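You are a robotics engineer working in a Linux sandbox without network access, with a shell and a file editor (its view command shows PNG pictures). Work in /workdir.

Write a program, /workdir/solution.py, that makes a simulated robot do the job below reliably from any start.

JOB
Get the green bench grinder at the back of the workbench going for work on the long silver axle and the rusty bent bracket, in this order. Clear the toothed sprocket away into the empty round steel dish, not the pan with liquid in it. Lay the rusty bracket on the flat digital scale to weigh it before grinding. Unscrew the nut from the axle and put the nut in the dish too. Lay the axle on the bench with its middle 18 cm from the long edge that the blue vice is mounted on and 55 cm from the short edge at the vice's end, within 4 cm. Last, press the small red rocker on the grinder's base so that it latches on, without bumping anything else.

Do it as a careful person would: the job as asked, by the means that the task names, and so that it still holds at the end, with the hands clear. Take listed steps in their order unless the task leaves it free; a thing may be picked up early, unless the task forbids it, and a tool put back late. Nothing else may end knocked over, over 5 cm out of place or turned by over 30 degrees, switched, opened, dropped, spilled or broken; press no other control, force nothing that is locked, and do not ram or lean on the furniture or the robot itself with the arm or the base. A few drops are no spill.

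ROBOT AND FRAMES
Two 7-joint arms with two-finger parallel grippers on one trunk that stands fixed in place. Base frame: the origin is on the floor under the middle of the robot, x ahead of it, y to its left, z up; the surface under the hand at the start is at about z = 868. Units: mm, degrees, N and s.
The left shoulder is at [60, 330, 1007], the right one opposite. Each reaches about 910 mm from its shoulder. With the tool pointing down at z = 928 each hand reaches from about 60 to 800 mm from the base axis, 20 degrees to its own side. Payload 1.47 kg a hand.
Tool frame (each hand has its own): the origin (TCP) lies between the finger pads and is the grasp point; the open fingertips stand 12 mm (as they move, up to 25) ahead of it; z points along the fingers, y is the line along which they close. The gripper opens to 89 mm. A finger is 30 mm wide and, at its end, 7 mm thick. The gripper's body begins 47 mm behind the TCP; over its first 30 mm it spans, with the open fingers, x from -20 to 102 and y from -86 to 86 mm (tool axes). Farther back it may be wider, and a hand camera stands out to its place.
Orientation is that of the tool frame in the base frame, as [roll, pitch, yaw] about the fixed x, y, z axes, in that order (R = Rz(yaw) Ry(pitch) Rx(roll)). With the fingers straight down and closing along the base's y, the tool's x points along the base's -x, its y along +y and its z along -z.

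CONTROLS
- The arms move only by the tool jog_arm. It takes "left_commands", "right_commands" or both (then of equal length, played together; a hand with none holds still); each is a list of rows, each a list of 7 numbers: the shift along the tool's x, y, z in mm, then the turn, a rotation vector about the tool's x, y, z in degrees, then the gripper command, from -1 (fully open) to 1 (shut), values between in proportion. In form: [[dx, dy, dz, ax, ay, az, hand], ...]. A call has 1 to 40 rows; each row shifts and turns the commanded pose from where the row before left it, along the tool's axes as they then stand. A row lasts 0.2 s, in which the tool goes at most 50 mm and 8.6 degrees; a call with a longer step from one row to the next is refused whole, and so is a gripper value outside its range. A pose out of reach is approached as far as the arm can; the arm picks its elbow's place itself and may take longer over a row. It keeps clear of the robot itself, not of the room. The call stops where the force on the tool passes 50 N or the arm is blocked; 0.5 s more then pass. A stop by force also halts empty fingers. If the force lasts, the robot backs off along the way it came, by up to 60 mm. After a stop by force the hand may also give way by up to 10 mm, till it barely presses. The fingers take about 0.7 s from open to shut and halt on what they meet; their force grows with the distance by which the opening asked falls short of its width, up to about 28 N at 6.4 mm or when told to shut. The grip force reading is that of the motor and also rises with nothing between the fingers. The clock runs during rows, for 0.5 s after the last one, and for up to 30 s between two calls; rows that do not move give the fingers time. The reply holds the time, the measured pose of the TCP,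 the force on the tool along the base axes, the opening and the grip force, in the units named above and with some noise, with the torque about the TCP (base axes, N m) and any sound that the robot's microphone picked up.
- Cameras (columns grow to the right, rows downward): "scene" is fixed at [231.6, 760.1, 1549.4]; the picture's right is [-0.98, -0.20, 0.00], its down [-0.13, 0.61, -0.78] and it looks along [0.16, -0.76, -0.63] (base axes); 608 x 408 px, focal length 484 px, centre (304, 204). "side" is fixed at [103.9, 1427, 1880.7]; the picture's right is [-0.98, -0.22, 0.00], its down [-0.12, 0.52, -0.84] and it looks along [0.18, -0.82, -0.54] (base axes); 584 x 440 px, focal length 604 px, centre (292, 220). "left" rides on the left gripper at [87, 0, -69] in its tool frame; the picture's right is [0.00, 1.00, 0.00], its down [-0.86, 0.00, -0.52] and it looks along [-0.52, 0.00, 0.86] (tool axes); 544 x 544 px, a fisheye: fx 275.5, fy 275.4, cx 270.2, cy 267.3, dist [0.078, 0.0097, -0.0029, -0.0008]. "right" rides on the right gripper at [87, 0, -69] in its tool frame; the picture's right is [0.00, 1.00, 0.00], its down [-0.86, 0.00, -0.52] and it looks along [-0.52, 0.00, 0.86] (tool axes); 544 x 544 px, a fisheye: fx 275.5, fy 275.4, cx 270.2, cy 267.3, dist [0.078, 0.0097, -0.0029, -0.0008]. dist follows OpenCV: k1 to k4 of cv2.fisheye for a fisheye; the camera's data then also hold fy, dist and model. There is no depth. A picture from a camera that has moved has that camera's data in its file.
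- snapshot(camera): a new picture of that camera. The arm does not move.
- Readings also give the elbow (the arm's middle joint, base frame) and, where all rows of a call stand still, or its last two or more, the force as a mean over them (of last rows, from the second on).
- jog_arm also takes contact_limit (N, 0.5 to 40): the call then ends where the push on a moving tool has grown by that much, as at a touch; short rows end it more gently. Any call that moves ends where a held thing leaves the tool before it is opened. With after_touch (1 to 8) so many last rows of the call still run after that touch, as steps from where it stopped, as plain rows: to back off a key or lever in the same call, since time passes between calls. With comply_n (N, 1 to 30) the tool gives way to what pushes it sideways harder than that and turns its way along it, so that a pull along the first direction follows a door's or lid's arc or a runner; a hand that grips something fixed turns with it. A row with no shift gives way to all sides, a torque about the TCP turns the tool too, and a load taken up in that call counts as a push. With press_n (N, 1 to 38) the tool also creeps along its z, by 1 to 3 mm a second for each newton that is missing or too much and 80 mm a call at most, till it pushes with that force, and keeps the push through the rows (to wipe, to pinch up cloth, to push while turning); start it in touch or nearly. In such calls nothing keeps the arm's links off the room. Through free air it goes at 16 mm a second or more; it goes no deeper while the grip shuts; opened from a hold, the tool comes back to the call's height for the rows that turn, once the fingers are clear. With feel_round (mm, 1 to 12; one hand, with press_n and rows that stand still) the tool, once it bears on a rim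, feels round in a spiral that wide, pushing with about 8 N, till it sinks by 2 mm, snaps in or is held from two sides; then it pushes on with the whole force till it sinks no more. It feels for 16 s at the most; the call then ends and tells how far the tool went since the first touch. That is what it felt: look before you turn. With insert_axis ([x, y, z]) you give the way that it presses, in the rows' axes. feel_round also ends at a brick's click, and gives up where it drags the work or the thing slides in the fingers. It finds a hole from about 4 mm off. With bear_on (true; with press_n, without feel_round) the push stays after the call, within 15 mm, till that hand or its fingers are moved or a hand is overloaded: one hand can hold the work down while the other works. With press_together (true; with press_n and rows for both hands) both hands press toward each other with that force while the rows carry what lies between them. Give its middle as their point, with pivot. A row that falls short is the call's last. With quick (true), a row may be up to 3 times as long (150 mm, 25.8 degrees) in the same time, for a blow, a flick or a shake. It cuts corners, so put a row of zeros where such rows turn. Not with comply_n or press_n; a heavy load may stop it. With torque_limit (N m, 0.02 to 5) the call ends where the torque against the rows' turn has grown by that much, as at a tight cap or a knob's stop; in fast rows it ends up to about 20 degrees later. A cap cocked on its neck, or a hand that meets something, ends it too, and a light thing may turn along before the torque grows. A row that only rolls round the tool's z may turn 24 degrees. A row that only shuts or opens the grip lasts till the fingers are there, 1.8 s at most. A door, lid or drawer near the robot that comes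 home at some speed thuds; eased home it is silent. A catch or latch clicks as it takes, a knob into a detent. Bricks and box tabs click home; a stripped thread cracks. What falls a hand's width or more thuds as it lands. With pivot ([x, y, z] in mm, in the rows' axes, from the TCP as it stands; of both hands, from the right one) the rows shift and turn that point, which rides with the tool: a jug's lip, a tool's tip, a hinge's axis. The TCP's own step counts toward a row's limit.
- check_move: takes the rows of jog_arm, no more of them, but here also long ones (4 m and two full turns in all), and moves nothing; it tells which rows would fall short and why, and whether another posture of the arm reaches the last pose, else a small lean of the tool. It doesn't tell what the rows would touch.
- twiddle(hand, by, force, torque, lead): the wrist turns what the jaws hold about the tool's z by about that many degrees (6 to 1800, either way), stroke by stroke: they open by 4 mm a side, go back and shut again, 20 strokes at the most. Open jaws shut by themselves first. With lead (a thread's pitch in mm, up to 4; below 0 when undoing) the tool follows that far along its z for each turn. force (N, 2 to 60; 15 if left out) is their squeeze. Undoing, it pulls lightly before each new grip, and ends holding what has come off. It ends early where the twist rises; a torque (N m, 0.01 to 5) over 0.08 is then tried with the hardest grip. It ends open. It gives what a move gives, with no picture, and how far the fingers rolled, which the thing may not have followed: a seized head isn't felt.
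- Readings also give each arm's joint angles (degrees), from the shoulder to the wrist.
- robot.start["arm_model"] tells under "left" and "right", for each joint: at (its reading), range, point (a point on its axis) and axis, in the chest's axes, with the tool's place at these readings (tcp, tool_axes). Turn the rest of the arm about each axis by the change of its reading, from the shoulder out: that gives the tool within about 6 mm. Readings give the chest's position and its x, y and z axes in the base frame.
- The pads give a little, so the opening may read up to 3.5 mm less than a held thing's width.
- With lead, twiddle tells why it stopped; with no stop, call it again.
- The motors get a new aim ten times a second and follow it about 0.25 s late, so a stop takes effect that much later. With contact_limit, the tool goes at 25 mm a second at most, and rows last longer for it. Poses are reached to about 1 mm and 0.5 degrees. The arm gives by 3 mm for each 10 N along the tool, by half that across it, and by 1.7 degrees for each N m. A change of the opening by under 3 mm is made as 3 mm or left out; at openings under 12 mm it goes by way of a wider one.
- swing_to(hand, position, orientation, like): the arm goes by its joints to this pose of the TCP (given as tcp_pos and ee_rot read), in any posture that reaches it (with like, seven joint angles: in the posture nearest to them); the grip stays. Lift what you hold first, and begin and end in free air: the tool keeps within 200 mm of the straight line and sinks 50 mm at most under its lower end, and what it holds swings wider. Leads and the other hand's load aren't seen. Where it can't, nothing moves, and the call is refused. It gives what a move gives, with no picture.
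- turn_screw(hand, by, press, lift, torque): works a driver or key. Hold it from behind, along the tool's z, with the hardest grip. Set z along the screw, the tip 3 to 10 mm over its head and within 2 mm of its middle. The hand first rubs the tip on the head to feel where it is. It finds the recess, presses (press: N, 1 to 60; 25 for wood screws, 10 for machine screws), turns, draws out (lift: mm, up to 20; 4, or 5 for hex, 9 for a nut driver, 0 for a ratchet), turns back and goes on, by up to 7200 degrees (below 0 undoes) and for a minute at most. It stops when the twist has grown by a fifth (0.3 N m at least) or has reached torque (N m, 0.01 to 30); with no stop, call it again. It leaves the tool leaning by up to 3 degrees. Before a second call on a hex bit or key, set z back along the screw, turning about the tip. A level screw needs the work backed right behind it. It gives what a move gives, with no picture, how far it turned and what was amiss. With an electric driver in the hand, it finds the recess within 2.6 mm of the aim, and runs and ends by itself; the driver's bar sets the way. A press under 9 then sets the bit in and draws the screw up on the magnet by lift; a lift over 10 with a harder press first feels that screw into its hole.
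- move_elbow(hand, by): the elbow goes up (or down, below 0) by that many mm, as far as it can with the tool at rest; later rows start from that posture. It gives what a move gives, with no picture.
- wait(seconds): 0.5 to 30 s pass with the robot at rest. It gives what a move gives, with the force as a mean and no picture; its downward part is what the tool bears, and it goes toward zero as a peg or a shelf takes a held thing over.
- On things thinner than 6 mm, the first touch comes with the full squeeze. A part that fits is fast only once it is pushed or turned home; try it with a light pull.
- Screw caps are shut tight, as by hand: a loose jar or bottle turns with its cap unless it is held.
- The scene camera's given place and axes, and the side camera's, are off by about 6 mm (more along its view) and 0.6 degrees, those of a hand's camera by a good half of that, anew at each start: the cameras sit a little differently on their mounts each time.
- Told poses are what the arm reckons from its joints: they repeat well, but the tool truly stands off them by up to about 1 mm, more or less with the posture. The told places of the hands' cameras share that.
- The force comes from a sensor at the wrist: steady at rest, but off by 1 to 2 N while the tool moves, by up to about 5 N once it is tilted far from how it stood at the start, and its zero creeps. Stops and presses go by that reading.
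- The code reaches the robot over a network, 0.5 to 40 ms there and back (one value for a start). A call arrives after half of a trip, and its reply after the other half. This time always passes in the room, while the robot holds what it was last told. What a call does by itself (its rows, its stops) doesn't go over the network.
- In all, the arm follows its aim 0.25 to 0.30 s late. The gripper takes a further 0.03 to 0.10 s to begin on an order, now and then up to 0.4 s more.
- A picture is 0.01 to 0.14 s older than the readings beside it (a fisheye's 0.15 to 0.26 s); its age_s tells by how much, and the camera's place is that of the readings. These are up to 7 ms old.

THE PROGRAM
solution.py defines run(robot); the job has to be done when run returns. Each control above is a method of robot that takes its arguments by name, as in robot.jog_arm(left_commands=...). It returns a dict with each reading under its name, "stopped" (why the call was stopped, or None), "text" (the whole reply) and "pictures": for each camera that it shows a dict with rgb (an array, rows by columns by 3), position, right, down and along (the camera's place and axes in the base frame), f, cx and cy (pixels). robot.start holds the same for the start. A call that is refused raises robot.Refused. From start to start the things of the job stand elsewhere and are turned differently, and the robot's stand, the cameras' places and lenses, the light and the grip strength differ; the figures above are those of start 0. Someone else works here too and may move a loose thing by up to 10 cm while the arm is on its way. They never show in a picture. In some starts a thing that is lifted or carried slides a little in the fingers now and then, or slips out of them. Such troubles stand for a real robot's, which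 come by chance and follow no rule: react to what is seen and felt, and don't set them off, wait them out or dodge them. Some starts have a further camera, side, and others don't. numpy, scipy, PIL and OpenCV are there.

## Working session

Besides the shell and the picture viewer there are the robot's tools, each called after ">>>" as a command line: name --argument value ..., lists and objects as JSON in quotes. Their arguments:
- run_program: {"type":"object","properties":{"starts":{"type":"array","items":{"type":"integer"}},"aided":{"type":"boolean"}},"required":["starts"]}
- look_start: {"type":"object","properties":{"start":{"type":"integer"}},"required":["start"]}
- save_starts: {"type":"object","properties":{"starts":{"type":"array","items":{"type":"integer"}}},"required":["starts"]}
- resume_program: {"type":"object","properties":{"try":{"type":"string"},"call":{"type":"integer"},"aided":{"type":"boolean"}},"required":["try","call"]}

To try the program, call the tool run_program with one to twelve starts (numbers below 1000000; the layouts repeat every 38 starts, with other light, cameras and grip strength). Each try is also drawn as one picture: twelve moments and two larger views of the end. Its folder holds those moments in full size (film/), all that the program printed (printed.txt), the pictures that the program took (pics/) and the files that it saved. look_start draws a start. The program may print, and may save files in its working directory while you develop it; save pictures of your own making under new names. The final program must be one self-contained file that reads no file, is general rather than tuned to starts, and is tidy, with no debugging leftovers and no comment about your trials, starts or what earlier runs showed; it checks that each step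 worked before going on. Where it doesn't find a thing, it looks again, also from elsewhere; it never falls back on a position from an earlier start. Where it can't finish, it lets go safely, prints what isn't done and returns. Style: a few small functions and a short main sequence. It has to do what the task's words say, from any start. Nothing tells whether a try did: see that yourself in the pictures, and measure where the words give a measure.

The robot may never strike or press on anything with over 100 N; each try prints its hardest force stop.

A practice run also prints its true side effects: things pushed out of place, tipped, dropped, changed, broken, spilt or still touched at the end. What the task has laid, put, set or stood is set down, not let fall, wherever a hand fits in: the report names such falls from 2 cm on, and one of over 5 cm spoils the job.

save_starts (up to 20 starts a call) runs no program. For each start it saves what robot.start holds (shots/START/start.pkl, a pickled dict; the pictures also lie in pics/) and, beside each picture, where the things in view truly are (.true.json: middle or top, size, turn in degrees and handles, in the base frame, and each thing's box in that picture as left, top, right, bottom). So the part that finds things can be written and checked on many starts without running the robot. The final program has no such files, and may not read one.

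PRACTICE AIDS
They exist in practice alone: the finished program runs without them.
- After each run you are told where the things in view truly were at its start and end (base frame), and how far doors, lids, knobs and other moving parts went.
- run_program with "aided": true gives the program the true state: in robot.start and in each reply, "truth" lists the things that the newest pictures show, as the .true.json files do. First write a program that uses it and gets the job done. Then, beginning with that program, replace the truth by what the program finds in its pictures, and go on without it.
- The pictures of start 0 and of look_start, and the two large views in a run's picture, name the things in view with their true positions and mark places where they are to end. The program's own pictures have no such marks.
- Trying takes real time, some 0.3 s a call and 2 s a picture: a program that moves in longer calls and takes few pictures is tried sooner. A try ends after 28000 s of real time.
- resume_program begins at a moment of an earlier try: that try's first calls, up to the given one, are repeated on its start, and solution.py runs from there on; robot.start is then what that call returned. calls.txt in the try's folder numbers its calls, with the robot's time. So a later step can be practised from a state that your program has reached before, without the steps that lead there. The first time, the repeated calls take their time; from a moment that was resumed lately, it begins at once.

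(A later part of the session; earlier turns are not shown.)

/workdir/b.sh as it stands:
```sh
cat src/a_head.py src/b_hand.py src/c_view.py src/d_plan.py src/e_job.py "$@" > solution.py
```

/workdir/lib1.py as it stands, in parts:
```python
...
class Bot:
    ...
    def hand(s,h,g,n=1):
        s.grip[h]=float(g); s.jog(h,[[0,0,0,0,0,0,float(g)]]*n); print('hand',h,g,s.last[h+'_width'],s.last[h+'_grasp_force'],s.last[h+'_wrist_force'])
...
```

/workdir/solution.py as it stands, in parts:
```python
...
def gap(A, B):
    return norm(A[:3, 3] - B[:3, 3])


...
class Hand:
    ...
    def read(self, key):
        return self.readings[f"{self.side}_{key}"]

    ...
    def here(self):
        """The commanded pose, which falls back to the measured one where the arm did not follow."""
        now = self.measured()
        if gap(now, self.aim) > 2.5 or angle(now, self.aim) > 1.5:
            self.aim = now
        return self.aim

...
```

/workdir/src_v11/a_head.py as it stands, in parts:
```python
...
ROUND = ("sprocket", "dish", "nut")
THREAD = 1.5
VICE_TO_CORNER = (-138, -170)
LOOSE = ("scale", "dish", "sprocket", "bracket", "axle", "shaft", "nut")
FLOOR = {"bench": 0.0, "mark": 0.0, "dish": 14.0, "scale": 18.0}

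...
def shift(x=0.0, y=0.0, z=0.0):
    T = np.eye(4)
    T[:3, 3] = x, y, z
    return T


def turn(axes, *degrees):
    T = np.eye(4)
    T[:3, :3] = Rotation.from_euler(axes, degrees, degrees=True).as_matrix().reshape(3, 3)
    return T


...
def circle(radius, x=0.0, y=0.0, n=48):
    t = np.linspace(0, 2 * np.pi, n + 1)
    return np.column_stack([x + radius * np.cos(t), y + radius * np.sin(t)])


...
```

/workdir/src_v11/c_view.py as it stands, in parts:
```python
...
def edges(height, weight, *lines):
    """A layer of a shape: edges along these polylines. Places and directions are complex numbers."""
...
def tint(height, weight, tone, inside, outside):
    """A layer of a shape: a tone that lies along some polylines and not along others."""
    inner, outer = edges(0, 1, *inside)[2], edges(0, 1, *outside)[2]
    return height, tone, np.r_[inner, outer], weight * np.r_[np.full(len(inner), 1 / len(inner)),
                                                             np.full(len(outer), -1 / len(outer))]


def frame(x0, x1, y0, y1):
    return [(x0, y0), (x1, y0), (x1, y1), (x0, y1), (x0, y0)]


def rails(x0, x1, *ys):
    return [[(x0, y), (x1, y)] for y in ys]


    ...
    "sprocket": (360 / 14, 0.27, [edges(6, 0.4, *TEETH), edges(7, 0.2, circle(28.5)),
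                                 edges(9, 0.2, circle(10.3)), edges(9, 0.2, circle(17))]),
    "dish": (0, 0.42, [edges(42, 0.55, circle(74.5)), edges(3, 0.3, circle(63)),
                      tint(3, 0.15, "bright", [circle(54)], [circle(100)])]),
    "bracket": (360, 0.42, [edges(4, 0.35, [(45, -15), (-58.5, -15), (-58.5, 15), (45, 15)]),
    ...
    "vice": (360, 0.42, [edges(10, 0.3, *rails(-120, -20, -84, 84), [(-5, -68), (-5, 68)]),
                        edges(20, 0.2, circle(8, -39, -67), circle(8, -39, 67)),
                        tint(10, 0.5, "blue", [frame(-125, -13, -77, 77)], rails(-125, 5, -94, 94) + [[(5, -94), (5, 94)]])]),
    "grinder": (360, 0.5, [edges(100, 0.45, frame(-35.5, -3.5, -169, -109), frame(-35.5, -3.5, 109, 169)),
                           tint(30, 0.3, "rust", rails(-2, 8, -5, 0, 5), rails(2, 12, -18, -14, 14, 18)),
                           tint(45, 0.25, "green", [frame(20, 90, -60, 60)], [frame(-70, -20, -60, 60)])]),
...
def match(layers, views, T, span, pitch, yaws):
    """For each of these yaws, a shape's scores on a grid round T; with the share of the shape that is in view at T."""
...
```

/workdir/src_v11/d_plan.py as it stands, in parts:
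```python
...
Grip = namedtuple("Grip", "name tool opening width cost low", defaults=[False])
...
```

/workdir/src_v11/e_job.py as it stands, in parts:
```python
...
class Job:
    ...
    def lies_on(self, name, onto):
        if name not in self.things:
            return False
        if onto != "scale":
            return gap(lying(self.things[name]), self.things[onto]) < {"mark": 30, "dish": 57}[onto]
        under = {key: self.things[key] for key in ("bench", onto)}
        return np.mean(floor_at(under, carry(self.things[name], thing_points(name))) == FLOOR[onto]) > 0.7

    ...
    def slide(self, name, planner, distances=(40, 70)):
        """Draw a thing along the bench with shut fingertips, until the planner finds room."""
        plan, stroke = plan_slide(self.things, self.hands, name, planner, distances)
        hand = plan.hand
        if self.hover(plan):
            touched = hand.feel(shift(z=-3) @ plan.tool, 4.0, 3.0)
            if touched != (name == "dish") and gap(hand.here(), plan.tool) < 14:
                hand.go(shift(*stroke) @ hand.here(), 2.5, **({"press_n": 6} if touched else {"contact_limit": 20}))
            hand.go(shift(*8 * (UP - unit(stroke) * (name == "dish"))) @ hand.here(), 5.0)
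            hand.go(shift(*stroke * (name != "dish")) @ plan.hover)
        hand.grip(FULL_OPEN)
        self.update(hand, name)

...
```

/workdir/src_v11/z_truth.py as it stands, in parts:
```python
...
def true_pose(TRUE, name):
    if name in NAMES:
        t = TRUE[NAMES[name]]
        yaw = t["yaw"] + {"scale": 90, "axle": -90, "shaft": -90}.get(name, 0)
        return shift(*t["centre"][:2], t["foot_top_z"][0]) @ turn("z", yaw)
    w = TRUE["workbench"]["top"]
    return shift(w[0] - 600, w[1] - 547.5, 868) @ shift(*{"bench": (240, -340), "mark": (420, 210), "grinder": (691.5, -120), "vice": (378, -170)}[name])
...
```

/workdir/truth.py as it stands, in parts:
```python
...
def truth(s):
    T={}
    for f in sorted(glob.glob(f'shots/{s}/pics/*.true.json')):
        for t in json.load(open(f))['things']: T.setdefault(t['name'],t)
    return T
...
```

```bash
cd /workdir && python - <<'EOF'
def sub(p,a,b):
    s=open(p).read(); assert s.count(a)==1,(p,a,s.count(a)); open(p,'w').write(s.replace(a,b))
sub('src/e_job.py','gap(hand.here(), plan.tool) < 14','gap(hand.here(), plan.tool) < 20')
sub('src/e_job.py','< {"mark": 30, "dish": 57}[onto]','< {"shaft": 30, "sprocket": 57, "nut": 66}[name]')
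EOF
sh b.sh; awk 'length>120{print FILENAME":"FNR": "$0}' src/[a-e]_*.py; python -m pyflakes solution.py 2>&1 | head; grep -n "#" solution.py | cut -c1-150; wc -l solution.py; for n in $(grep -oP '^(def |class |)\K[A-Za-z_]+(?=\(| =|:)' solution.py | sort -u) $(grep -oP '^    def \K\w+' solution.py); do c=$(grep -cw $n solution.py); [ $c -lt 2 ] && echo unused $n; done
```

```text
src/c_view.py:138:                         tint(10, 0.5, "blue", [frame(-125, -13, -77, 77)], rails(-125, 5, -94, 94) + [[(5, -94), (5, 94)]])]),
src/c_view.py:197:         score, yaw, cell, share = max(((scores - barred).max() - abs(yaw) / 8000, yaw, (scores - barred).argmax(), share)
src/d_plan.py:29:         out += [Grip(name, shift(57.3, aside) @ turn("z", 90) @ tool, opening, 4.5, abs(lean) / 8 + abs(aside) / 3 + cost)
python3.13: No module named pyflakes
21:# Joint angles with the elbow up, for an arm that stands aside and for the one that turns the nut.
24:# Room that each thing takes, as boxes (x0, x1, y0, y1, z0, z1) in its own frame, its foot first.
25:# For round things x is the radius.
52:# ---------------------------------------------------------------- geometry
137:# ---------------------------------------------------------------- the hand's shape, reach and clearance
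220:# ---------------------------------------------------------------- one arm
332:# ---------------------------------------------------------------- seeing
334:Fit = namedtuple("Fit", "score share pose")  # A score over 1 counts as seen; share is the part that is in view.
445:# What each thing looks like from above: (turn after which it looks the same, least score, layers).
552:    highest = FLOOR["dish" if name == "nut" else "scale"]  # The scale's button looks like a nut.
576:# ---------------------------------------------------------------- grips and resting places
685:        if abs(T[:3, 1] @ place[:3, 2]) < 0.21:  # A thing that leans is taken across its level width.
735:# ---------------------------------------------------------------- the work
1043 solution.py
unused run
```

```bash
cd /workdir && python - <<'EOF'
from truth import truth
print({round(truth(s)['workbench']['top'][2]) for s in range(38)})
def sub(p,a,b):
    s=open(p).read(); assert s.count(a)==1,(p,a,s.count(a)); open(p,'w').write(s.replace(a,b))
sub('src/c_view.py','''                        edges(20, 0.2, circle(8, -39, -67), circle(8, -39, 67)),
                        tint(10, 0.5, "blue", [frame(-125, -13, -77, 77)], rails(-125, 5, -94, 94) + [[(5, -94), (5, 94)]])]),
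''','''                         edges(20, 0.2, circle(8, -39, -67), circle(8, -39, 67)),
                         tint(10, 0.5, "blue", [frame(-125, -13, -77, 77)],
                              rails(-125, 5, -94, 94) + [[(5, -94), (5, 94)]])]),
''')
sub('src/c_view.py','''                                 edges(9, 0.2, circle(10.3))''','''                                  edges(9, 0.2, circle(10.3))''')
sub('src/c_view.py','''                      tint(3, 0.15, "bright"''','''                       tint(3, 0.15, "bright"''')
sub('src/c_view.py','''        score, yaw, cell, share = max(((scores - barred).max() - abs(yaw) / 8000, yaw, (scores - barred).argmax(), share)
                                      for yaw, scores, share in match(layers, views, T, span, pitch, yaws))
''','''        score, yaw, cell, share = max(
            ((scores - barred).max() - abs(yaw) / 8000, yaw, (scores - barred).argmax(), share)
            for yaw, scores, share in match(layers, views, T, span, pitch, yaws))
''')
sub('src/d_plan.py','''        out += [Grip(name, shift(57.3, aside) @ turn("z", 90) @ tool, opening, 4.5, abs(lean) / 8 + abs(aside) / 3 + cost)
                for aside in (0, 8, -8) for opening, cost in ((34, 0), (18, 3))]
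''','''        for aside, (opening, cost) in itertools.product((0, 8, -8), ((34, 0), (18, 3))):
            at_tab = shift(57.3, aside) @ turn("z", 90) @ tool
            out.append(Grip(name, at_tab, opening, 4.5, abs(lean) / 8 + abs(aside) / 3 + cost))
''')
sub('src/a_head.py','''# For round things x is the radius.
''','''# For round things x is the radius. The bench's frame is at its front corner by the vice, with x along the short
# edge; its boxes are the room to leave beyond that edge. The "shaft" is the axle without its nut.
''')
sub('src/a_head.py','''THREAD = 1.5
VICE_TO_CORNER = (-138, -170)
''','''THREAD = 1.5
VICE_TO_CORNER = (-138, -170)  # Where to begin looking for the bench's corner.
''')
sub('src/a_head.py','''FLOOR = {"bench"''','''# Heights over the bench of the places that take things; the "mark" is where the axle is to lie.
FLOOR = {"bench"''')
EOF
sh b.sh; awk 'length>120{print FILENAME":"FNR}' solution.py; python -c "import solution"; cp solution.py final_v1.py; grep -c "development\|truth\|pickle\|open(" solution.py
```

```text
{868}
0
```

>>> run_program --starts '[1008,1009,1010,1012,1013,1014,1015,1016,1018,1019,1020,1025]'

```text
start 1008: the program ran to its end; ended at 667 s after 177 calls; force stops 0; side effects: none; picture: runs/017_start1008/film.png
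truly, at the start (base frame, mm): greasy drive sprocket middle [401.0, 164.0, 873.0], turned 146.0 degrees; steel parts dish middle [380.0, 0.0, 889.0], turned -90.0 degrees; rusty exhaust hanger middle [552.0, -89.0, 885.0], turned 152.0 degrees; kitchen scale pan top [598.0, 170.0, 886.0], turned -90.0 degrees; front wheel axle middle [280.0, 159.0, 878.0], turned 0.0 degrees; workbench top [600.0, 547.0, 868.0], turned -90.0 degrees; bench grinder switch middle [694.0, -120.0, 896.0], turned to -7.0 degrees (shut -7.0, open 7.0); vice jaw middle [250.0, -170.0, 938.0], slid to 0.0 (shut 0.0, open 80.0); axle nut middle [280.0, 67.0, 878.0], turned 0.0 degrees; kitchen scale tare button middle [494.0, 115.0, 887.0], slid to -0.0 (shut 0.0, open 2.0); vice screw bar middle [175.0, -170.0, 914.0], turned to 0.0 degrees (shut 0.0, open 200.0); kitchen scale middle [580.0, 170.0, 877.0], turned -90.0 degrees; round engine cover middle [572.0, 414.0, 877.0], turned -70.0 degrees; bench grinder wheels middle [770.0, -120.0, 993.0], turned to 0.0 degrees (shut 0.0, open 180.0)
truly, at the end (base frame, mm): greasy drive sprocket middle [393.0, -10.0, 887.0], turned 140.0 degrees; steel parts dish middle [380.0, 0.0, 889.0], turned -90.0 degrees; rusty exhaust hanger middle [597.0, 171.0, 903.0], turned -140.0 degrees; kitchen scale pan top [598.0, 170.0, 886.0], turned -90.0 degrees; front wheel axle middle [420.0, 213.0, 876.0], turned -180.0 degrees; workbench top [600.0, 547.0, 868.0], turned -90.0 degrees; bench grinder switch middle [694.0, -120.0, 896.0], turned to 7.0 degrees (shut -7.0, open 7.0); red sorting tray middle [470.0, -570.0, 978.0], turned -90.0 degrees; yellow sorting tray middle [470.0, -705.0, 978.0], turned -86.0 degrees; vice jaw middle [250.0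, -170.0, 938.0], slid to 0.0 (shut 0.0, open 80.0); degreaser spray bottle trigger middle [670.0, -529.0, 1140.0], turned to -0.0 degrees (shut 0.0, open 20.0); vice screw bar middle [175.0, -170.0, 914.0], turned to 0.0 degrees (shut 0.0, open 200.0)
truly, parts that move: bench grinder switch turns from -7 (shut) to 7 (open) degrees: -7 at the start, -7 to 7 on the way, 7 at the end; vice jaw slides from 0 (shut) to 80 (open) mm: 0 at the start, 0 to 0 on the way, 0 at the end; kitchen scale tare button slides from 0 (shut) to 2 (open) mm: -0 at the start, -0 to -0 on the way, -0 at the end; vice screw bar turns from 0 (shut) to 200 (open) degrees: 0 at the start, 0 to 0 on the way, 0 at the end; bench grinder wheels turns from 0 (shut) to 180 (open) degrees: 0 at the start, 0 to 12927.1 on the way, 12927.1 at the end; degreaser spray bottle trigger turns from 0 (shut) to 20 (open) degrees: -0 at the start, -0 to -0 on the way, -0 at the end

start 1009: the program ran to its end; ended at 743 s after 200 calls; force stops 0; side effects: none; picture: runs/017_start1009/film.png
truly, at the start (base frame, mm): greasy drive sprocket middle [293.0, 400.0, 873.0], turned -161.0 degrees; steel parts dish middle [534.0, -3.0, 889.0], turned -118.0 degrees; rusty exhaust hanger middle [578.0, -213.0, 885.0], turned -131.0 degrees; kitchen scale pan top [598.0, 220.0, 886.0], turned -90.0 degrees; front wheel axle middle [280.0, 209.0, 878.0], turned 0.0 degrees; workbench top [600.0, 597.0, 868.0], turned -90.0 degrees; bench grinder switch middle [694.0, -70.0, 896.0], turned to -7.0 degrees (shut -7.0, open 7.0); vice jaw middle [250.0, -120.0, 938.0], slid to 0.0 (shut 0.0, open 80.0); vice screw bar middle [175.0, -120.0, 914.0], turned to 0.0 degrees (shut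 0.0, open 200.0); axle nut middle [280.0, 117.0, 878.0], turned 0.0 degrees; kitchen scale tare button middle [494.0, 165.0, 887.0], slid to -0.0 (shut 0.0, open 2.0); kitchen scale middle [580.0, 220.0, 877.0], turned -90.0 degrees; bench grinder wheels middle [770.0, -70.0, 993.0], turned to 0.0 degrees (shut 0.0, open 180.0); round engine cover middle [572.0, 464.0, 877.0], turned -70.0 degrees
truly, at the end (base frame, mm): greasy drive sprocket middle [544.0, -12.0, 887.0], turned 140.0 degrees; steel parts dish middle [534.0, -3.0, 889.0], turned -118.0 degrees; rusty exhaust hanger middle [600.0, 220.0, 903.0], turned -60.0 degrees; kitchen scale pan top [598.0, 220.0, 886.0], turned -90.0 degrees; front wheel axle middle [421.0, 261.0, 876.0], turned -180.0 degrees; workbench top [600.0, 597.0, 868.0], turned -90.0 degrees; bench grinder switch middle [694.0, -70.0, 896.0], turned to 7.0 degrees (shut -7.0, open 7.0); red sorting tray middle [470.0, -520.0, 978.0], turned -90.0 degrees; yellow sorting tray middle [470.0, -655.0, 978.0], turned -86.0 degrees; green sorting tray middle [470.0, -790.0, 978.0], turned -82.0 degrees; degreaser spray bottle trigger middle [670.0, -479.0, 1140.0], turned to -0.0 degrees (shut 0.0, open 20.0)
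truly, parts that move: bench grinder switch turns from -7 (shut) to 7 (open) degrees: -7 at the start, -7 to 7 on the way, 7 at the end; vice jaw slides from 0 (shut) to 80 (open) mm: 0 at the start, 0 to 0 on the way, 0 at the end; vice screw bar turns from 0 (shut) to 200 (open) degrees: 0 at the start, 0 to 0 on the way, 0 at the end; kitchen scale tare button slides from 0 (shut) to 2 (open) mm: -0 at the start, -0 to -0 on the way, -0 at the end; bench grinder wheels turns from 0 (shut) to 180 (open) degrees: 0 at the start, 0 to 9994 on the way, 9994 at the end; degreaser spray bottle trigger turns from 0 (shut) to 20 (open) degrees: -0 at the start, -0 to -0 on the way, -0 at the end

start 1010: the program ran to its end; ended at 646 s after 184 calls; force stops 0; side effects: none; picture: runs/017_start1010/film.png
truly, at the start (base frame, mm): greasy drive sprocket middle [382.0, 294.0, 873.0], turned 13.0 degrees; steel parts dish middle [561.0, -68.0, 889.0], turned 7.0 degrees; rusty exhaust hanger middle [569.0, -230.0, 885.0], turned 137.0 degrees; kitchen scale pan top [598.0, 170.0, 886.0], turned -90.0 degrees; front wheel axle middle [280.0, 159.0, 878.0], turned 0.0 degrees; workbench top [600.0, 547.0, 868.0], turned -90.0 degrees; bench grinder switch middle [694.0, -120.0, 896.0], turned to -7.0 degrees (shut -7.0, open 7.0); vice jaw middle [250.0, -170.0, 938.0], slid to 0.0 (shut 0.0, open 80.0); axle nut middle [280.0, 67.0, 878.0], turned 0.0 degrees; vice screw bar middle [175.0, -170.0, 914.0], turned to 0.0 degrees (shut 0.0, open 200.0); kitchen scale tare button middle [494.0, 115.0, 887.0], slid to -0.0 (shut 0.0, open 2.0); kitchen scale middle [580.0, 170.0, 877.0], turned -90.0 degrees; round engine cover middle [572.0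, 414.0, 877.0], turned -70.0 degrees; bench grinder wheels middle [770.0, -120.0, 993.0], turned to 0.0 degrees (shut 0.0, open 180.0)
truly, at the end (base frame, mm): greasy drive sprocket middle [573.0, -78.0, 887.0], turned -14.0 degrees; steel parts dish middle [561.0, -68.0, 889.0], turned 7.0 degrees; rusty exhaust hanger middle [597.0, 171.0, 903.0], turned 140.0 degrees; kitchen scale pan top [598.0, 170.0, 886.0], turned -90.0 degrees; front wheel axle middle [423.0, 210.0, 876.0], turned -180.0 degrees; workbench top [600.0, 547.0, 868.0], turned -90.0 degrees; bench grinder switch middle [694.0, -120.0, 896.0], turned to 7.0 degrees (shut -7.0, open 7.0); red sorting tray middle [470.0, -570.0, 978.0], turned -90.0 degrees; yellow sorting tray middle [470.0, -705.0, 978.0], turned -86.0 degrees; vice jaw middle [250.0, -170.0, 938.0], slid to 0.0 (shut 0.0, open 80.0); vice screw bar middle [175.0, -170.0, 914.0], turned to 0.0 degrees (shut 0.0, open 200.0)
truly, parts that move: bench grinder switch turns from -7 (shut) to 7 (open) degrees: -7 at the start, -7 to 7 on the way, 7 at the end; vice jaw slides from 0 (shut) to 80 (open) mm: 0 at the start, 0 to 0 on the way, 0 at the end; vice screw bar turns from 0 (shut) to 200 (open) degrees: 0 at the start, 0 to 0 on the way, 0 at the end; kitchen scale tare button slides from 0 (shut) to 2 (open) mm: -0 at the start, -0 to -0 on the way, -0 at the end; bench grinder wheels turns from 0 (shut) to 180 (open) degrees: 0 at the start, 0 to 11949.4 on the way, 11949.4 at the end; degreaser spray bottle trigger turns from 0 (shut) to 20 (open) degrees: -0 at the start, -0 to -0 on the way, -0 at the end

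start 1012: the program ran to its end; ended at 677 s after 183 calls; force stops 0; side effects: none; picture: runs/017_start1012/film.png
truly, at the start (base frame, mm): greasy drive sprocket middle [381.0, 155.0, 873.0], turned 155.0 degrees; steel parts dish middle [453.0, -215.0, 889.0], turned -142.0 degrees; rusty exhaust hanger middle [612.0, -151.0, 885.0], turned -105.0 degrees; kitchen scale pan top [598.0, 170.0, 886.0], turned -90.0 degrees; front wheel axle middle [280.0, 159.0, 878.0], turned 0.0 degrees; workbench top [600.0, 547.0, 868.0], turned -90.0 degrees; bench grinder switch middle [694.0, -120.0, 896.0], turned to -7.0 degrees (shut -7.0, open 7.0); vice jaw middle [250.0, -170.0, 938.0], slid to 0.0 (shut 0.0, open 80.0); kitchen scale tare button middle [494.0, 115.0, 887.0], slid to -0.0 (shut 0.0, open 2.0); axle nut middle [280.0, 67.0, 878.0], turned 0.0 degrees; vice screw bar middle [175.0, -170.0, 914.0], turned to 0.0 degrees (shut 0.0, open 200.0); kitchen scale middle [580.0, 170.0, 877.0], turned -90.0 degrees; round engine cover middle [572.0, 414.0, 877.0], turned -70.0 degrees
truly, at the end (base frame, mm): greasy drive sprocket middle [448.0, -207.0, 887.0], turned 171.0 degrees; steel parts dish middle [453.0, -215.0, 889.0], turned -141.0 degrees; rusty exhaust hanger middle [599.0, 171.0, 903.0], turned -61.0 degrees; kitchen scale pan top [598.0, 170.0, 886.0], turned -90.0 degrees; front wheel axle middle [420.0, 211.0, 876.0], turned 180.0 degrees; workbench top [600.0, 547.0, 868.0], turned -90.0 degrees; bench grinder switch middle [694.0, -120.0, 896.0], turned to 7.0 degrees (shut -7.0, open 7.0); red sorting tray middle [470.0, -570.0, 978.0], turned -90.0 degrees; yellow sorting tray middle [470.0, -705.0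, 978.0], turned -86.0 degrees; vice jaw middle [250.0, -170.0, 938.0], slid to 0.0 (shut 0.0, open 80.0); degreaser spray bottle trigger middle [670.0, -529.0, 1140.0], turned to -0.0 degrees (shut 0.0, open 20.0); vice screw bar middle [175.0, -170.0, 914.0], turned to 0.0 degrees (shut 0.0, open 200.0)
truly, parts that move: bench grinder switch turns from -7 (shut) to 7 (open) degrees: -7 at the start, -7 to 7 on the way, 7 at the end; vice jaw slides from 0 (shut) to 80 (open) mm: 0 at the start, 0 to 0 on the way, 0 at the end; kitchen scale tare button slides from 0 (shut) to 2 (open) mm: -0 at the start, -0 to -0 on the way, -0 at the end; vice screw bar turns from 0 (shut) to 200 (open) degrees: 0 at the start, 0 to 0 on the way, 0 at the end; degreaser spray bottle trigger turns from 0 (shut) to 20 (open) degrees: -0 at the start, -0 to -0 on the way, -0 at the end; bench grinder wheels turns from 0 (shut) to 180 (open) degrees: 0 at the start, 0 to 11116.6 on the way, 11116.6 at the end

start 1013: the program ran to its end; ended at 689 s after 179 calls; force stops 0; side effects: none; picture: runs/017_start1013/film.png
truly, at the start (base frame, mm): greasy drive sprocket middle [400.0, 348.0, 873.0], turned 106.0 degrees; steel parts dish middle [380.0, 0.0, 889.0], turned -90.0 degrees; rusty exhaust hanger middle [621.0, -90.0, 885.0], turned -45.0 degrees; kitchen scale pan top [598.0, 170.0, 886.0], turned -90.0 degrees; front wheel axle middle [280.0, 159.0, 878.0], turned 0.0 degrees; workbench top [600.0, 547.0, 868.0], turned -90.0 degrees; bench grinder switch middle [694.0, -120.0, 896.0], turned to -7.0 degrees (shut -7.0, open 7.0); vice jaw middle [250.0, -170.0, 938.0], slid to 0.0 (shut 0.0, open 80.0); axle nut middle [280.0,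 67.0, 878.0], turned 0.0 degrees; kitchen scale tare button middle [494.0, 115.0, 887.0], slid to -0.0 (shut 0.0, open 2.0); vice screw bar middle [175.0, -170.0, 914.0], turned to 0.0 degrees (shut 0.0, open 200.0); kitchen scale middle [580.0, 170.0, 877.0], turned -90.0 degrees; bench grinder wheels middle [770.0, -120.0, 993.0], turned to 0.0 degrees (shut 0.0, open 180.0); round engine cover middle [572.0, 414.0, 877.0], turned -70.0 degrees
truly, at the end (base frame, mm): greasy drive sprocket middle [393.0, -7.0, 887.0], turned 63.0 degrees; steel parts dish middle [380.0, 0.0, 889.0], turned -90.0 degrees; rusty exhaust hanger middle [599.0, 171.0, 903.0], turned -120.0 degrees; kitchen scale pan top [598.0, 170.0, 886.0], turned -90.0 degrees; front wheel axle middle [421.0, 211.0, 876.0], turned -179.0 degrees; workbench top [600.0, 547.0, 868.0], turned -90.0 degrees; bench grinder switch middle [694.0, -120.0, 896.0], turned to 7.0 degrees (shut -7.0, open 7.0); red sorting tray middle [470.0, -570.0, 978.0], turned -90.0 degrees; yellow sorting tray middle [470.0, -705.0, 978.0], turned -86.0 degrees; vice jaw middle [250.0, -170.0, 938.0], slid to 0.0 (shut 0.0, open 80.0); vice screw bar middle [175.0, -170.0, 914.0], turned to 0.0 degrees (shut 0.0, open 200.0)
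truly, parts that move: bench grinder switch turns from -7 (shut) to 7 (open) degrees: -7 at the start, -7 to 7 on the way, 7 at the end; vice jaw slides from 0 (shut) to 80 (open) mm: 0 at the start, 0 to 0 on the way, 0 at the end; kitchen scale tare button slides from 0 (shut) to 2 (open) mm: -0 at the start, -0 to -0 on the way, -0 at the end; vice screw bar turns from 0 (shut) to 200 (open) degrees: 0 at the start, 0 to 0 on the way, 0 at the end; bench grinder wheels turns from 0 (shut) to 180 (open) degrees: 0 at the start, 0 to 10682 on the way, 10682 at the end; degreaser spray bottle trigger turns from 0 (shut) to 20 (open) degrees: -0 at the start, -0 to -0 on the way, -0 at the end

start 1014: the program ran to its end; ended at 669 s after 178 calls; force stops 0; side effects: none; picture: runs/017_start1014/film.png
truly, at the start (base frame, mm): greasy drive sprocket middle [401.0, 286.0, 873.0], turned -51.0 degrees; steel parts dish middle [380.0, 0.0, 889.0], turned -90.0 degrees; rusty exhaust hanger middle [542.0, -57.0, 885.0], turned 107.0 degrees; kitchen scale pan top [598.0, 170.0, 886.0], turned -90.0 degrees; front wheel axle middle [280.0, 159.0, 878.0], turned 0.0 degrees; workbench top [600.0, 548.0, 868.0], turned -90.0 degrees; bench grinder switch middle [695.0, -120.0, 896.0], turned to -7.0 degrees (shut -7.0, open 7.0); vice jaw middle [250.0, -170.0, 938.0], slid to 0.0 (shut 0.0, open 80.0); vice screw bar middle [175.0, -170.0, 914.0], turned to 0.0 degrees (shut 0.0, open 200.0); axle nut middle [280.0, 67.0, 878.0], turned 0.0 degrees; kitchen scale tare button middle [494.0, 115.0, 887.0], slid to -0.0 (shut 0.0, open 2.0); kitchen scale middle [580.0, 170.0, 877.0], turned -90.0 degrees; bench grinder wheels middle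 [770.0, -120.0, 993.0], turned to 0.0 degrees (shut 0.0, open 180.0)
truly, at the end (base frame, mm): greasy drive sprocket middle [392.0, -9.0, 887.0], turned -91.0 degrees; steel parts dish middle [380.0, 0.0, 889.0], turned -90.0 degrees; rusty exhaust hanger middle [600.0, 168.0, 903.0], turned 80.0 degrees; kitchen scale pan top [598.0, 170.0, 886.0], turned -90.0 degrees; front wheel axle middle [423.0, 210.0, 876.0], turned -180.0 degrees; workbench top [600.0, 548.0, 868.0], turned -90.0 degrees; bench grinder switch middle [695.0, -120.0, 896.0], turned to 7.0 degrees (shut -7.0, open 7.0); red sorting tray middle [470.0, -570.0, 978.0], turned -90.0 degrees; yellow sorting tray middle [470.0, -705.0, 978.0], turned -86.0 degrees; vice jaw middle [250.0, -170.0, 938.0], slid to 0.0 (shut 0.0, open 80.0); vice screw bar middle [175.0, -170.0, 914.0], turned to 0.0 degrees (shut 0.0, open 200.0)
truly, parts that move: bench grinder switch turns from -7 (shut) to 7 (open) degrees: -7 at the start, -7 to 7 on the way, 7 at the end; vice jaw slides from 0 (shut) to 80 (open) mm: 0 at the start, 0 to 0 on the way, 0 at the end; vice screw bar turns from 0 (shut) to 200 (open) degrees: 0 at the start, 0 to 0 on the way, 0 at the end; kitchen scale tare button slides from 0 (shut) to 2 (open) mm: -0 at the start, -0 to -0 on the way, -0 at the end; bench grinder wheels turns from 0 (shut) to 180 (open) degrees: 0 at the start, 0 to 11913.2 on the way, 11913.2 at the end; degreaser spray bottle trigger turns from 0 (shut) to 20 (open) degrees: -0 at the start, -0 to -0 on the way, -0 at the end

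start 1015: the program ran to its end; ended at 668 s after 175 calls; force stops 0; side effects: none; picture: runs/017_start1015/film.png
truly, at the start (base frame, mm): greasy drive sprocket middle [436.0, 340.0, 873.0], turned -3.0 degrees; steel parts dish middle [452.0, 27.0, 889.0], turned 85.0 degrees; rusty exhaust hanger middle [620.0, -33.0, 885.0], turned 116.0 degrees; kitchen scale pan top [648.0, 220.0, 886.0], turned -90.0 degrees; front wheel axle middle [330.0, 209.0, 878.0], turned 0.0 degrees; workbench top [650.0, 597.0, 868.0], turned -90.0 degrees; bench grinder switch middle [744.0, -70.0, 896.0], turned to -7.0 degrees (shut -7.0, open 7.0); vice jaw middle [300.0, -120.0, 938.0], slid to 0.0 (shut 0.0, open 80.0); vice screw bar middle [225.0, -120.0, 914.0], turned to 0.0 degrees (shut 0.0, open 200.0); axle nut middle [330.0, 117.0, 878.0], turned 0.0 degrees; kitchen scale tare button middle [544.0, 165.0, 887.0], slid to -0.0 (shut 0.0, open 2.0); kitchen scale middle [630.0, 220.0, 877.0], turned -90.0 degrees
truly, at the end (base frame, mm): greasy drive sprocket middle [465.0, 18.0, 887.0], turned -40.0 degrees; steel parts dish middle [452.0, 27.0, 889.0], turned 85.0 degrees; rusty exhaust hanger middle [649.0, 219.0, 903.0], turned -80.0 degrees; kitchen scale pan top [648.0, 220.0, 886.0], turned -90.0 degrees; front wheel axle middle [427.0, 258.0, 876.0], turned -180.0 degrees; workbench top [650.0, 597.0, 868.0], turned -90.0 degrees; bench grinder switch middle [744.0, -70.0, 896.0], turned to 7.0 degrees (shut -7.0, open 7.0); red sorting tray middle [520.0, -520.0, 978.0], turned -90.0 degrees; yellow sorting tray middle [520.0, -655.0, 978.0], turned -86.0 degrees
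truly, parts that move: bench grinder switch turns from -7 (shut) to 7 (open) degrees: -7 at the start, -7 to 7 on the way, 7 at the end; vice jaw slides from 0 (shut) to 80 (open) mm: 0 at the start, 0 to 0 on the way, 0 at the end; vice screw bar turns from 0 (shut) to 200 (open) degrees: 0 at the start, 0 to 0 on the way, 0 at the end; kitchen scale tare button slides from 0 (shut) to 2 (open) mm: -0 at the start, -0 to -0 on the way, -0 at the end; degreaser spray bottle trigger turns from 0 (shut) to 20 (open) degrees: -0 at the start, -0 to -0 on the way, -0 at the end; bench grinder wheels turns from 0 (shut) to 180 (open) degrees: 0 at the start, 0 to 11804.6 on the way, 11804.6 at the end

start 1016: the program ran to its end; ended at 696 s after 179 calls; force stops 0; side effects: none; picture: runs/017_start1016/film.png
truly, at the start (base frame, mm): greasy drive sprocket middle [534.0, 242.0, 873.0], turned 101.0 degrees; steel parts dish middle [530.0, -50.0, 889.0], turned -90.0 degrees; rusty exhaust hanger middle [712.0, -229.0, 885.0], turned 60.0 degrees; kitchen scale pan top [748.0, 120.0, 886.0], turned -90.0 degrees; front wheel axle middle [430.0, 109.0, 878.0], turned 0.0 degrees; workbench top [750.0, 497.0, 868.0], turned -90.0 degrees; bench grinder switch middle [844.0, -170.0, 896.0], turned to -7.0 degrees (shut -7.0, open 7.0); vice jaw middle [400.0, -220.0, 938.0], slid to 0.0 (shut 0.0, open 80.0); vice screw bar middle [325.0, -220.0, 914.0], turned to 0.0 degrees (shut 0.0, open 200.0); axle nut middle [430.0, 17.0, 878.0], turned 0.0 degrees; kitchen scale tare button middle [644.0, 65.0, 887.0], slid to -0.0 (shut 0.0, open 2.0)
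truly, at the end (base frame, mm): greasy drive sprocket middle [543.0, -58.0, 887.0], turned 63.0 degrees; steel parts dish middle [530.0, -50.0, 889.0], turned -90.0 degrees; rusty exhaust hanger middle [749.0, 121.0, 903.0], turned 120.0 degrees; kitchen scale pan top [748.0, 120.0, 886.0], turned -90.0 degrees; front wheel axle middle [571.0, 160.0, 876.0], turned -180.0 degrees; workbench top [750.0, 497.0, 868.0], turned -90.0 degrees; bench grinder switch middle [844.0, -170.0, 896.0], turned to 7.0 degrees (shut -7.0, open 7.0); vice screw bar middle [325.0, -220.0, 914.0], turned to 0.0 degrees (shut 0.0, open 200.0); vice jaw middle [400.0, -220.0, 938.0], slid to 0.0 (shut 0.0, open 80.0)
truly, parts that move: bench grinder switch turns from -7 (shut) to 7 (open) degrees: -7 at the start, -7 to 7 on the way, 7 at the end; vice jaw slides from 0 (shut) to 80 (open) mm: 0 at the start, 0 to 0 on the way, 0 at the end; vice screw bar turns from 0 (shut) to 200 (open) degrees: 0 at the start, 0 to 0 on the way, 0 at the end; kitchen scale tare button slides from 0 (shut) to 2 (open) mm: -0 at the start, -0 to -0 on the way, -0 at the end; bench grinder wheels turns from 0 (shut) to 180 (open) degrees: 0 at the start, 0 to 11116.6 on the way, 11116.6 at the end; degreaser spray bottle trigger turns from 0 (shut) to 20 (open) degrees: -0 at the start, -0 to -0 on the way, -0 at the end

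start 1018: the program ran to its end; ended at 672 s after 179 calls; force stops 0; side effects: none; picture: runs/017_start1018/film.png
truly, at the start (base frame, mm): greasy drive sprocket middle [326.0, 312.0, 873.0], turned -128.0 degrees; steel parts dish middle [509.0, -37.0, 889.0], turned -156.0 degrees; rusty exhaust hanger middle [467.0, -228.0, 885.0], turned -65.0 degrees; kitchen scale pan top [548.0, 170.0, 886.0], turned -90.0 degrees; front wheel axle middle [230.0, 159.0, 878.0], turned 0.0 degrees; workbench top [550.0, 547.0, 868.0], turned -90.0 degrees; bench grinder switch middle [644.0, -120.0, 896.0], turned to -7.0 degrees (shut -7.0, open 7.0); vice jaw middle [200.0, -170.0, 938.0], slid to 0.0 (shut 0.0, open 80.0); kitchen scale tare button middle [444.0, 115.0, 887.0], slid to -0.0 (shut 0.0, open 2.0); vice screw bar middle [125.0, -170.0, 914.0], turned to 0.0 degrees (shut 0.0, open 200.0); axle nut middle [230.0, 67.0, 878.0], turned 0.0 degrees; kitchen scale middle [530.0, 170.0, 877.0], turned -90.0 degrees; bench grinder wheels middle [720.0, -120.0, 993.0], turned to 0.0 degrees (shut 0.0, open 180.0); round engine cover middle [522.0, 414.0, 877.0], turned -70.0 degrees
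truly, at the end (base frame, mm): greasy drive sprocket middle [518.0, -48.0, 887.0], turned -168.0 degrees; steel parts dish middle [509.0, -37.0, 889.0], turned -156.0 degrees; rusty exhaust hanger middle [546.0, 170.0, 903.0], turned -40.0 degrees; kitchen scale pan top [548.0, 170.0, 886.0], turned -90.0 degrees; front wheel axle middle [373.0, 207.0, 876.0], turned -179.0 degrees; workbench top [550.0, 547.0, 868.0], turned -90.0 degrees; bench grinder switch middle [644.0, -120.0, 896.0], turned to 7.0 degrees (shut -7.0, open 7.0); red sorting tray middle [420.0, -570.0, 978.0], turned -90.0 degrees; yellow sorting tray middle [420.0, -705.0, 978.0], turned -86.0 degrees; degreaser spray bottle trigger middle [620.0, -529.0, 1140.0], turned to -0.0 degrees (shut 0.0, open 20.0); degreaser spray bottle middle [620.0, -560.0, 1072.0], turned -90.0 degrees; vice jaw middle [200.0, -170.0, 938.0], slid to 0.0 (shut 0.0, open 80.0); green sorting tray middle [420.0, -840.0, 978.0], turned -82.0 degrees; round engine cover middle [522.0, 414.0, 877.0], turned -70.0 degrees
truly, parts that move: bench grinder switch turns from -7 (shut) to 7 (open) degrees: -7 at the start, -7 to 7 on the way, 7 at the end; vice jaw slides from 0 (shut) to 80 (open) mm: 0 at the start, 0 to 0 on the way, 0 at the end; kitchen scale tare button slides from 0 (shut) to 2 (open) mm: -0 at the start, -0 to -0 on the way, -0 at the end; vice screw bar turns from 0 (shut) to 200 (open) degrees: 0 at the start, 0 to 0 on the way, 0 at the end; bench grinder wheels turns from 0 (shut) to 180 (open) degrees: 0 at the start, 0 to 11551.1 on the way, 11551.1 at the end; degreaser spray bottle trigger turns from 0 (shut) to 20 (open) degrees: -0 at the start, -0 to -0 on the way, -0 at the end

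start 1019: the program ran to its end; ended at 717 s after 179 calls; force stops 0; side effects: none; picture: runs/017_start1019/film.png
truly, at the start (base frame, mm): greasy drive sprocket middle [314.0, 310.0, 873.0], turned 104.0 degrees; steel parts dish middle [330.0, 0.0, 889.0], turned -90.0 degrees; rusty exhaust hanger middle [408.0, -199.0, 885.0], turned 1.0 degrees; kitchen scale pan top [548.0, 170.0, 886.0], turned -90.0 degrees; front wheel axle middle [230.0, 159.0, 878.0], turned 0.0 degrees; workbench top [550.0, 547.0, 868.0], turned -90.0 degrees; bench grinder switch middle [644.0, -120.0, 896.0], turned to -7.0 degrees (shut -7.0, open 7.0); kitchen scale tare button middle [444.0, 115.0, 887.0], slid to -0.0 (shut 0.0, open 2.0); kitchen scale middle [530.0, 170.0, 877.0], turned -90.0 degrees; vice jaw middle [200.0, -170.0, 938.0], slid to 0.0 (shut 0.0, open 80.0); round engine cover middle [522.0, 414.0, 877.0], turned -70.0 degrees; axle nut middle [230.0, 67.0, 878.0], turned 0.0 degrees; alloy brake lever middle [642.0, 373.0, 874.0], turned -82.0 degrees; bench grinder wheels middle [720.0, -120.0, 993.0], turned to 0.0 degrees (shut 0.0, open 180.0); vice screw bar middle [125.0, -170.0, 914.0], turned to 0.0 degrees (shut 0.0, open 200.0)
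truly, at the end (base frame, mm): greasy drive sprocket middle [338.0, -12.0, 887.0], turned 45.0 degrees; steel parts dish middle [330.0, 0.0, 889.0], turned -90.0 degrees; rusty exhaust hanger middle [547.0, 172.0, 903.0], turned -160.0 degrees; kitchen scale pan top [548.0, 170.0, 886.0], turned -90.0 degrees; front wheel axle middle [374.0, 214.0, 876.0], turned -180.0 degrees; workbench top [550.0, 547.0, 868.0], turned -90.0 degrees; bench grinder switch middle [644.0, -120.0, 896.0], turned to 7.0 degrees (shut -7.0, open 7.0); red sorting tray middle [420.0, -570.0, 978.0], turned -90.0 degrees; yellow sorting tray middle [420.0, -705.0, 978.0], turned -86.0 degrees; degreaser spray bottle trigger middle [620.0, -529.0, 1140.0], turned to -0.0 degrees (shut 0.0, open 20.0); degreaser spray bottle middle [620.0, -560.0, 1072.0], turned -90.0 degrees; vice jaw middle [200.0, -170.0, 938.0], slid to 0.0 (shut 0.0, open 80.0); round engine cover middle [522.0, 414.0, 877.0], turned -70.0 degrees
truly, parts that move: bench grinder switch turns from -7 (shut) to 7 (open) degrees: -7 at the start, -7 to 7 on the way, 7 at the end; kitchen scale tare button slides from 0 (shut) to 2 (open) mm: -0 at the start, -0 to -0 on the way, -0 at the end; vice jaw slides from 0 (shut) to 80 (open) mm: 0 at the start, 0 to 0 on the way, 0 at the end; bench grinder wheels turns from 0 (shut) to 180 (open) degrees: 0 at the start, 0 to 12456.4 on the way, 12456.4 at the end; vice screw bar turns from 0 (shut) to 200 (open) degrees: 0 at the start, 0 to 0 on the way, 0 at the end; degreaser spray bottle trigger turns from 0 (shut) to 20 (open) degrees: -0 at the start, -0 to -0 on the way, -0 at the end

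start 1020: the program ran to its end; ended at 660 s after 191 calls; force stops 0; side effects: none; picture: runs/017_start1020/film.png
truly, at the start (base frame, mm): greasy drive sprocket middle [551.0, 210.0, 873.0], turned 105.0 degrees; steel parts dish middle [530.0, -50.0, 889.0], turned -90.0 degrees; rusty exhaust hanger middle [698.0, -56.0, 885.0], turned 116.0 degrees; kitchen scale pan top [748.0, 120.0, 886.0], turned -90.0 degrees; front wheel axle middle [430.0, 109.0, 878.0], turned 0.0 degrees; workbench top [750.0, 498.0, 868.0], turned -90.0 degrees; bench grinder switch middle [845.0, -170.0, 896.0], turned to -7.0 degrees (shut -7.0, open 7.0); vice jaw middle [400.0, -220.0, 938.0], slid to 0.0 (shut 0.0, open 80.0); vice screw bar middle [325.0, -220.0, 914.0], turned to 0.0 degrees (shut 0.0, open 200.0); axle nut middle [430.0, 17.0, 878.0], turned 0.0 degrees; kitchen scale tare button middle [644.0, 65.0, 887.0], slid to -0.0 (shut 0.0, open 2.0)
truly, at the end (base frame, mm): greasy drive sprocket middle [542.0, -59.0, 887.0], turned 89.0 degrees; steel parts dish middle [530.0, -50.0, 889.0], turned -90.0 degrees; rusty exhaust hanger middle [745.0, 120.0, 903.0], turned 80.0 degrees; kitchen scale pan top [748.0, 120.0, 886.0], turned -90.0 degrees; front wheel axle middle [573.0, 163.0, 876.0], turned -179.0 degrees; workbench top [750.0, 498.0, 868.0], turned -90.0 degrees; bench grinder switch middle [845.0, -170.0, 896.0], turned to 7.0 degrees (shut -7.0, open 7.0); vice screw bar middle [325.0, -220.0, 914.0], turned to 0.0 degrees (shut 0.0, open 200.0); vice jaw middle [400.0, -220.0, 938.0], slid to 0.0 (shut 0.0, open 80.0)
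truly, parts that move: bench grinder switch turns from -7 (shut) to 7 (open) degrees: -7 at the start, -7 to 7 on the way, 7 at the end; vice jaw slides from 0 (shut) to 80 (open) mm: 0 at the start, 0 to 0 on the way, 0 at the end; vice screw bar turns from 0 (shut) to 200 (open) degrees: 0 at the start, 0 to 0 on the way, 0 at the end; kitchen scale tare button slides from 0 (shut) to 2 (open) mm: -0 at the start, -0 to -0 on the way, -0 at the end; bench grinder wheels turns from 0 (shut) to 180 (open) degrees: 0 at the start, 0 to 11587.3 on the way, 11587.3 at the end; degreaser spray bottle trigger turns from 0 (shut) to 20 (open) degrees: -0 at the start, -0 to -0 on the way, -0 at the end

start 1025: the program ran to its end; ended at 717 s after 179 calls; force stops 0; side effects: none; picture: runs/017_start1025/film.png
truly, at the start (base frame, mm): greasy drive sprocket middle [352.0, 210.0, 873.0], turned -107.0 degrees; steel parts dish middle [380.0, 0.0, 889.0], turned -90.0 degrees; rusty exhaust hanger middle [666.0, -22.0, 885.0], turned -171.0 degrees; kitchen scale pan top [598.0, 170.0, 886.0], turned -90.0 degrees; front wheel axle middle [280.0, 159.0, 878.0], turned 0.0 degrees; workbench top [600.0, 547.0, 868.0], turned -90.0 degrees; bench grinder switch middle [694.0, -120.0, 896.0], turned to -7.0 degrees (shut -7.0, open 7.0); vice jaw middle [250.0, -170.0, 938.0], slid to 0.0 (shut 0.0, open 80.0); axle nut middle [280.0, 67.0, 878.0], turned 0.0 degrees; kitchen scale tare button middle [494.0, 115.0, 887.0], slid to -0.0 (shut 0.0, open 2.0); kitchen scale middle [580.0, 170.0, 877.0], turned -90.0 degrees; vice screw bar middle [175.0, -170.0, 914.0], turned to 0.0 degrees (shut 0.0, open 200.0); round engine cover middle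 [572.0, 414.0, 877.0], turned -70.0 degrees; bench grinder wheels middle [770.0, -120.0, 993.0], turned to 0.0 degrees (shut 0.0, open 180.0)
truly, at the end (base frame, mm): greasy drive sprocket middle [386.0, -18.0, 887.0], turned -118.0 degrees; steel parts dish middle [380.0, 0.0, 889.0], turned -90.0 degrees; rusty exhaust hanger middle [600.0, 170.0, 903.0], turned -140.0 degrees; kitchen scale pan top [598.0, 170.0, 886.0], turned -90.0 degrees; front wheel axle middle [424.0, 210.0, 876.0], turned 180.0 degrees; workbench top [600.0, 547.0, 868.0], turned -90.0 degrees; bench grinder switch middle [694.0, -120.0, 896.0], turned to 7.0 degrees (shut -7.0, open 7.0); red sorting tray middle [470.0, -570.0, 978.0], turned -90.0 degrees; yellow sorting tray middle [470.0, -705.0, 978.0], turned -86.0 degrees; vice jaw middle [250.0, -170.0, 938.0], slid to 0.0 (shut 0.0, open 80.0); degreaser spray bottle trigger middle [670.0, -529.0, 1140.0], turned to -0.0 degrees (shut 0.0, open 20.0); vice screw bar middle [175.0, -170.0, 914.0], turned to 0.0 degrees (shut 0.0, open 200.0)
truly, parts that move: bench grinder switch turns from -7 (shut) to 7 (open) degrees: -7 at the start, -7 to 7 on the way, 7 at the end; vice jaw slides from 0 (shut) to 80 (open) mm: 0 at the start, 0 to 0 on the way, 0 at the end; kitchen scale tare button slides from 0 (shut) to 2 (open) mm: -0 at the start, -0 to -0 on the way, -0 at the end; vice screw bar turns from 0 (shut) to 200 (open) degrees: 0 at the start, 0 to 0 on the way, 0 at the end; bench grinder wheels turns from 0 (shut) to 180 (open) degrees: 0 at the start, 0 to 10899.3 on the way, 10899.3 at the end; degreaser spray bottle trigger turns from 0 (shut) to 20 (open) degrees: -0 at the start, -0 to -0 on the way, -0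 at the end
```

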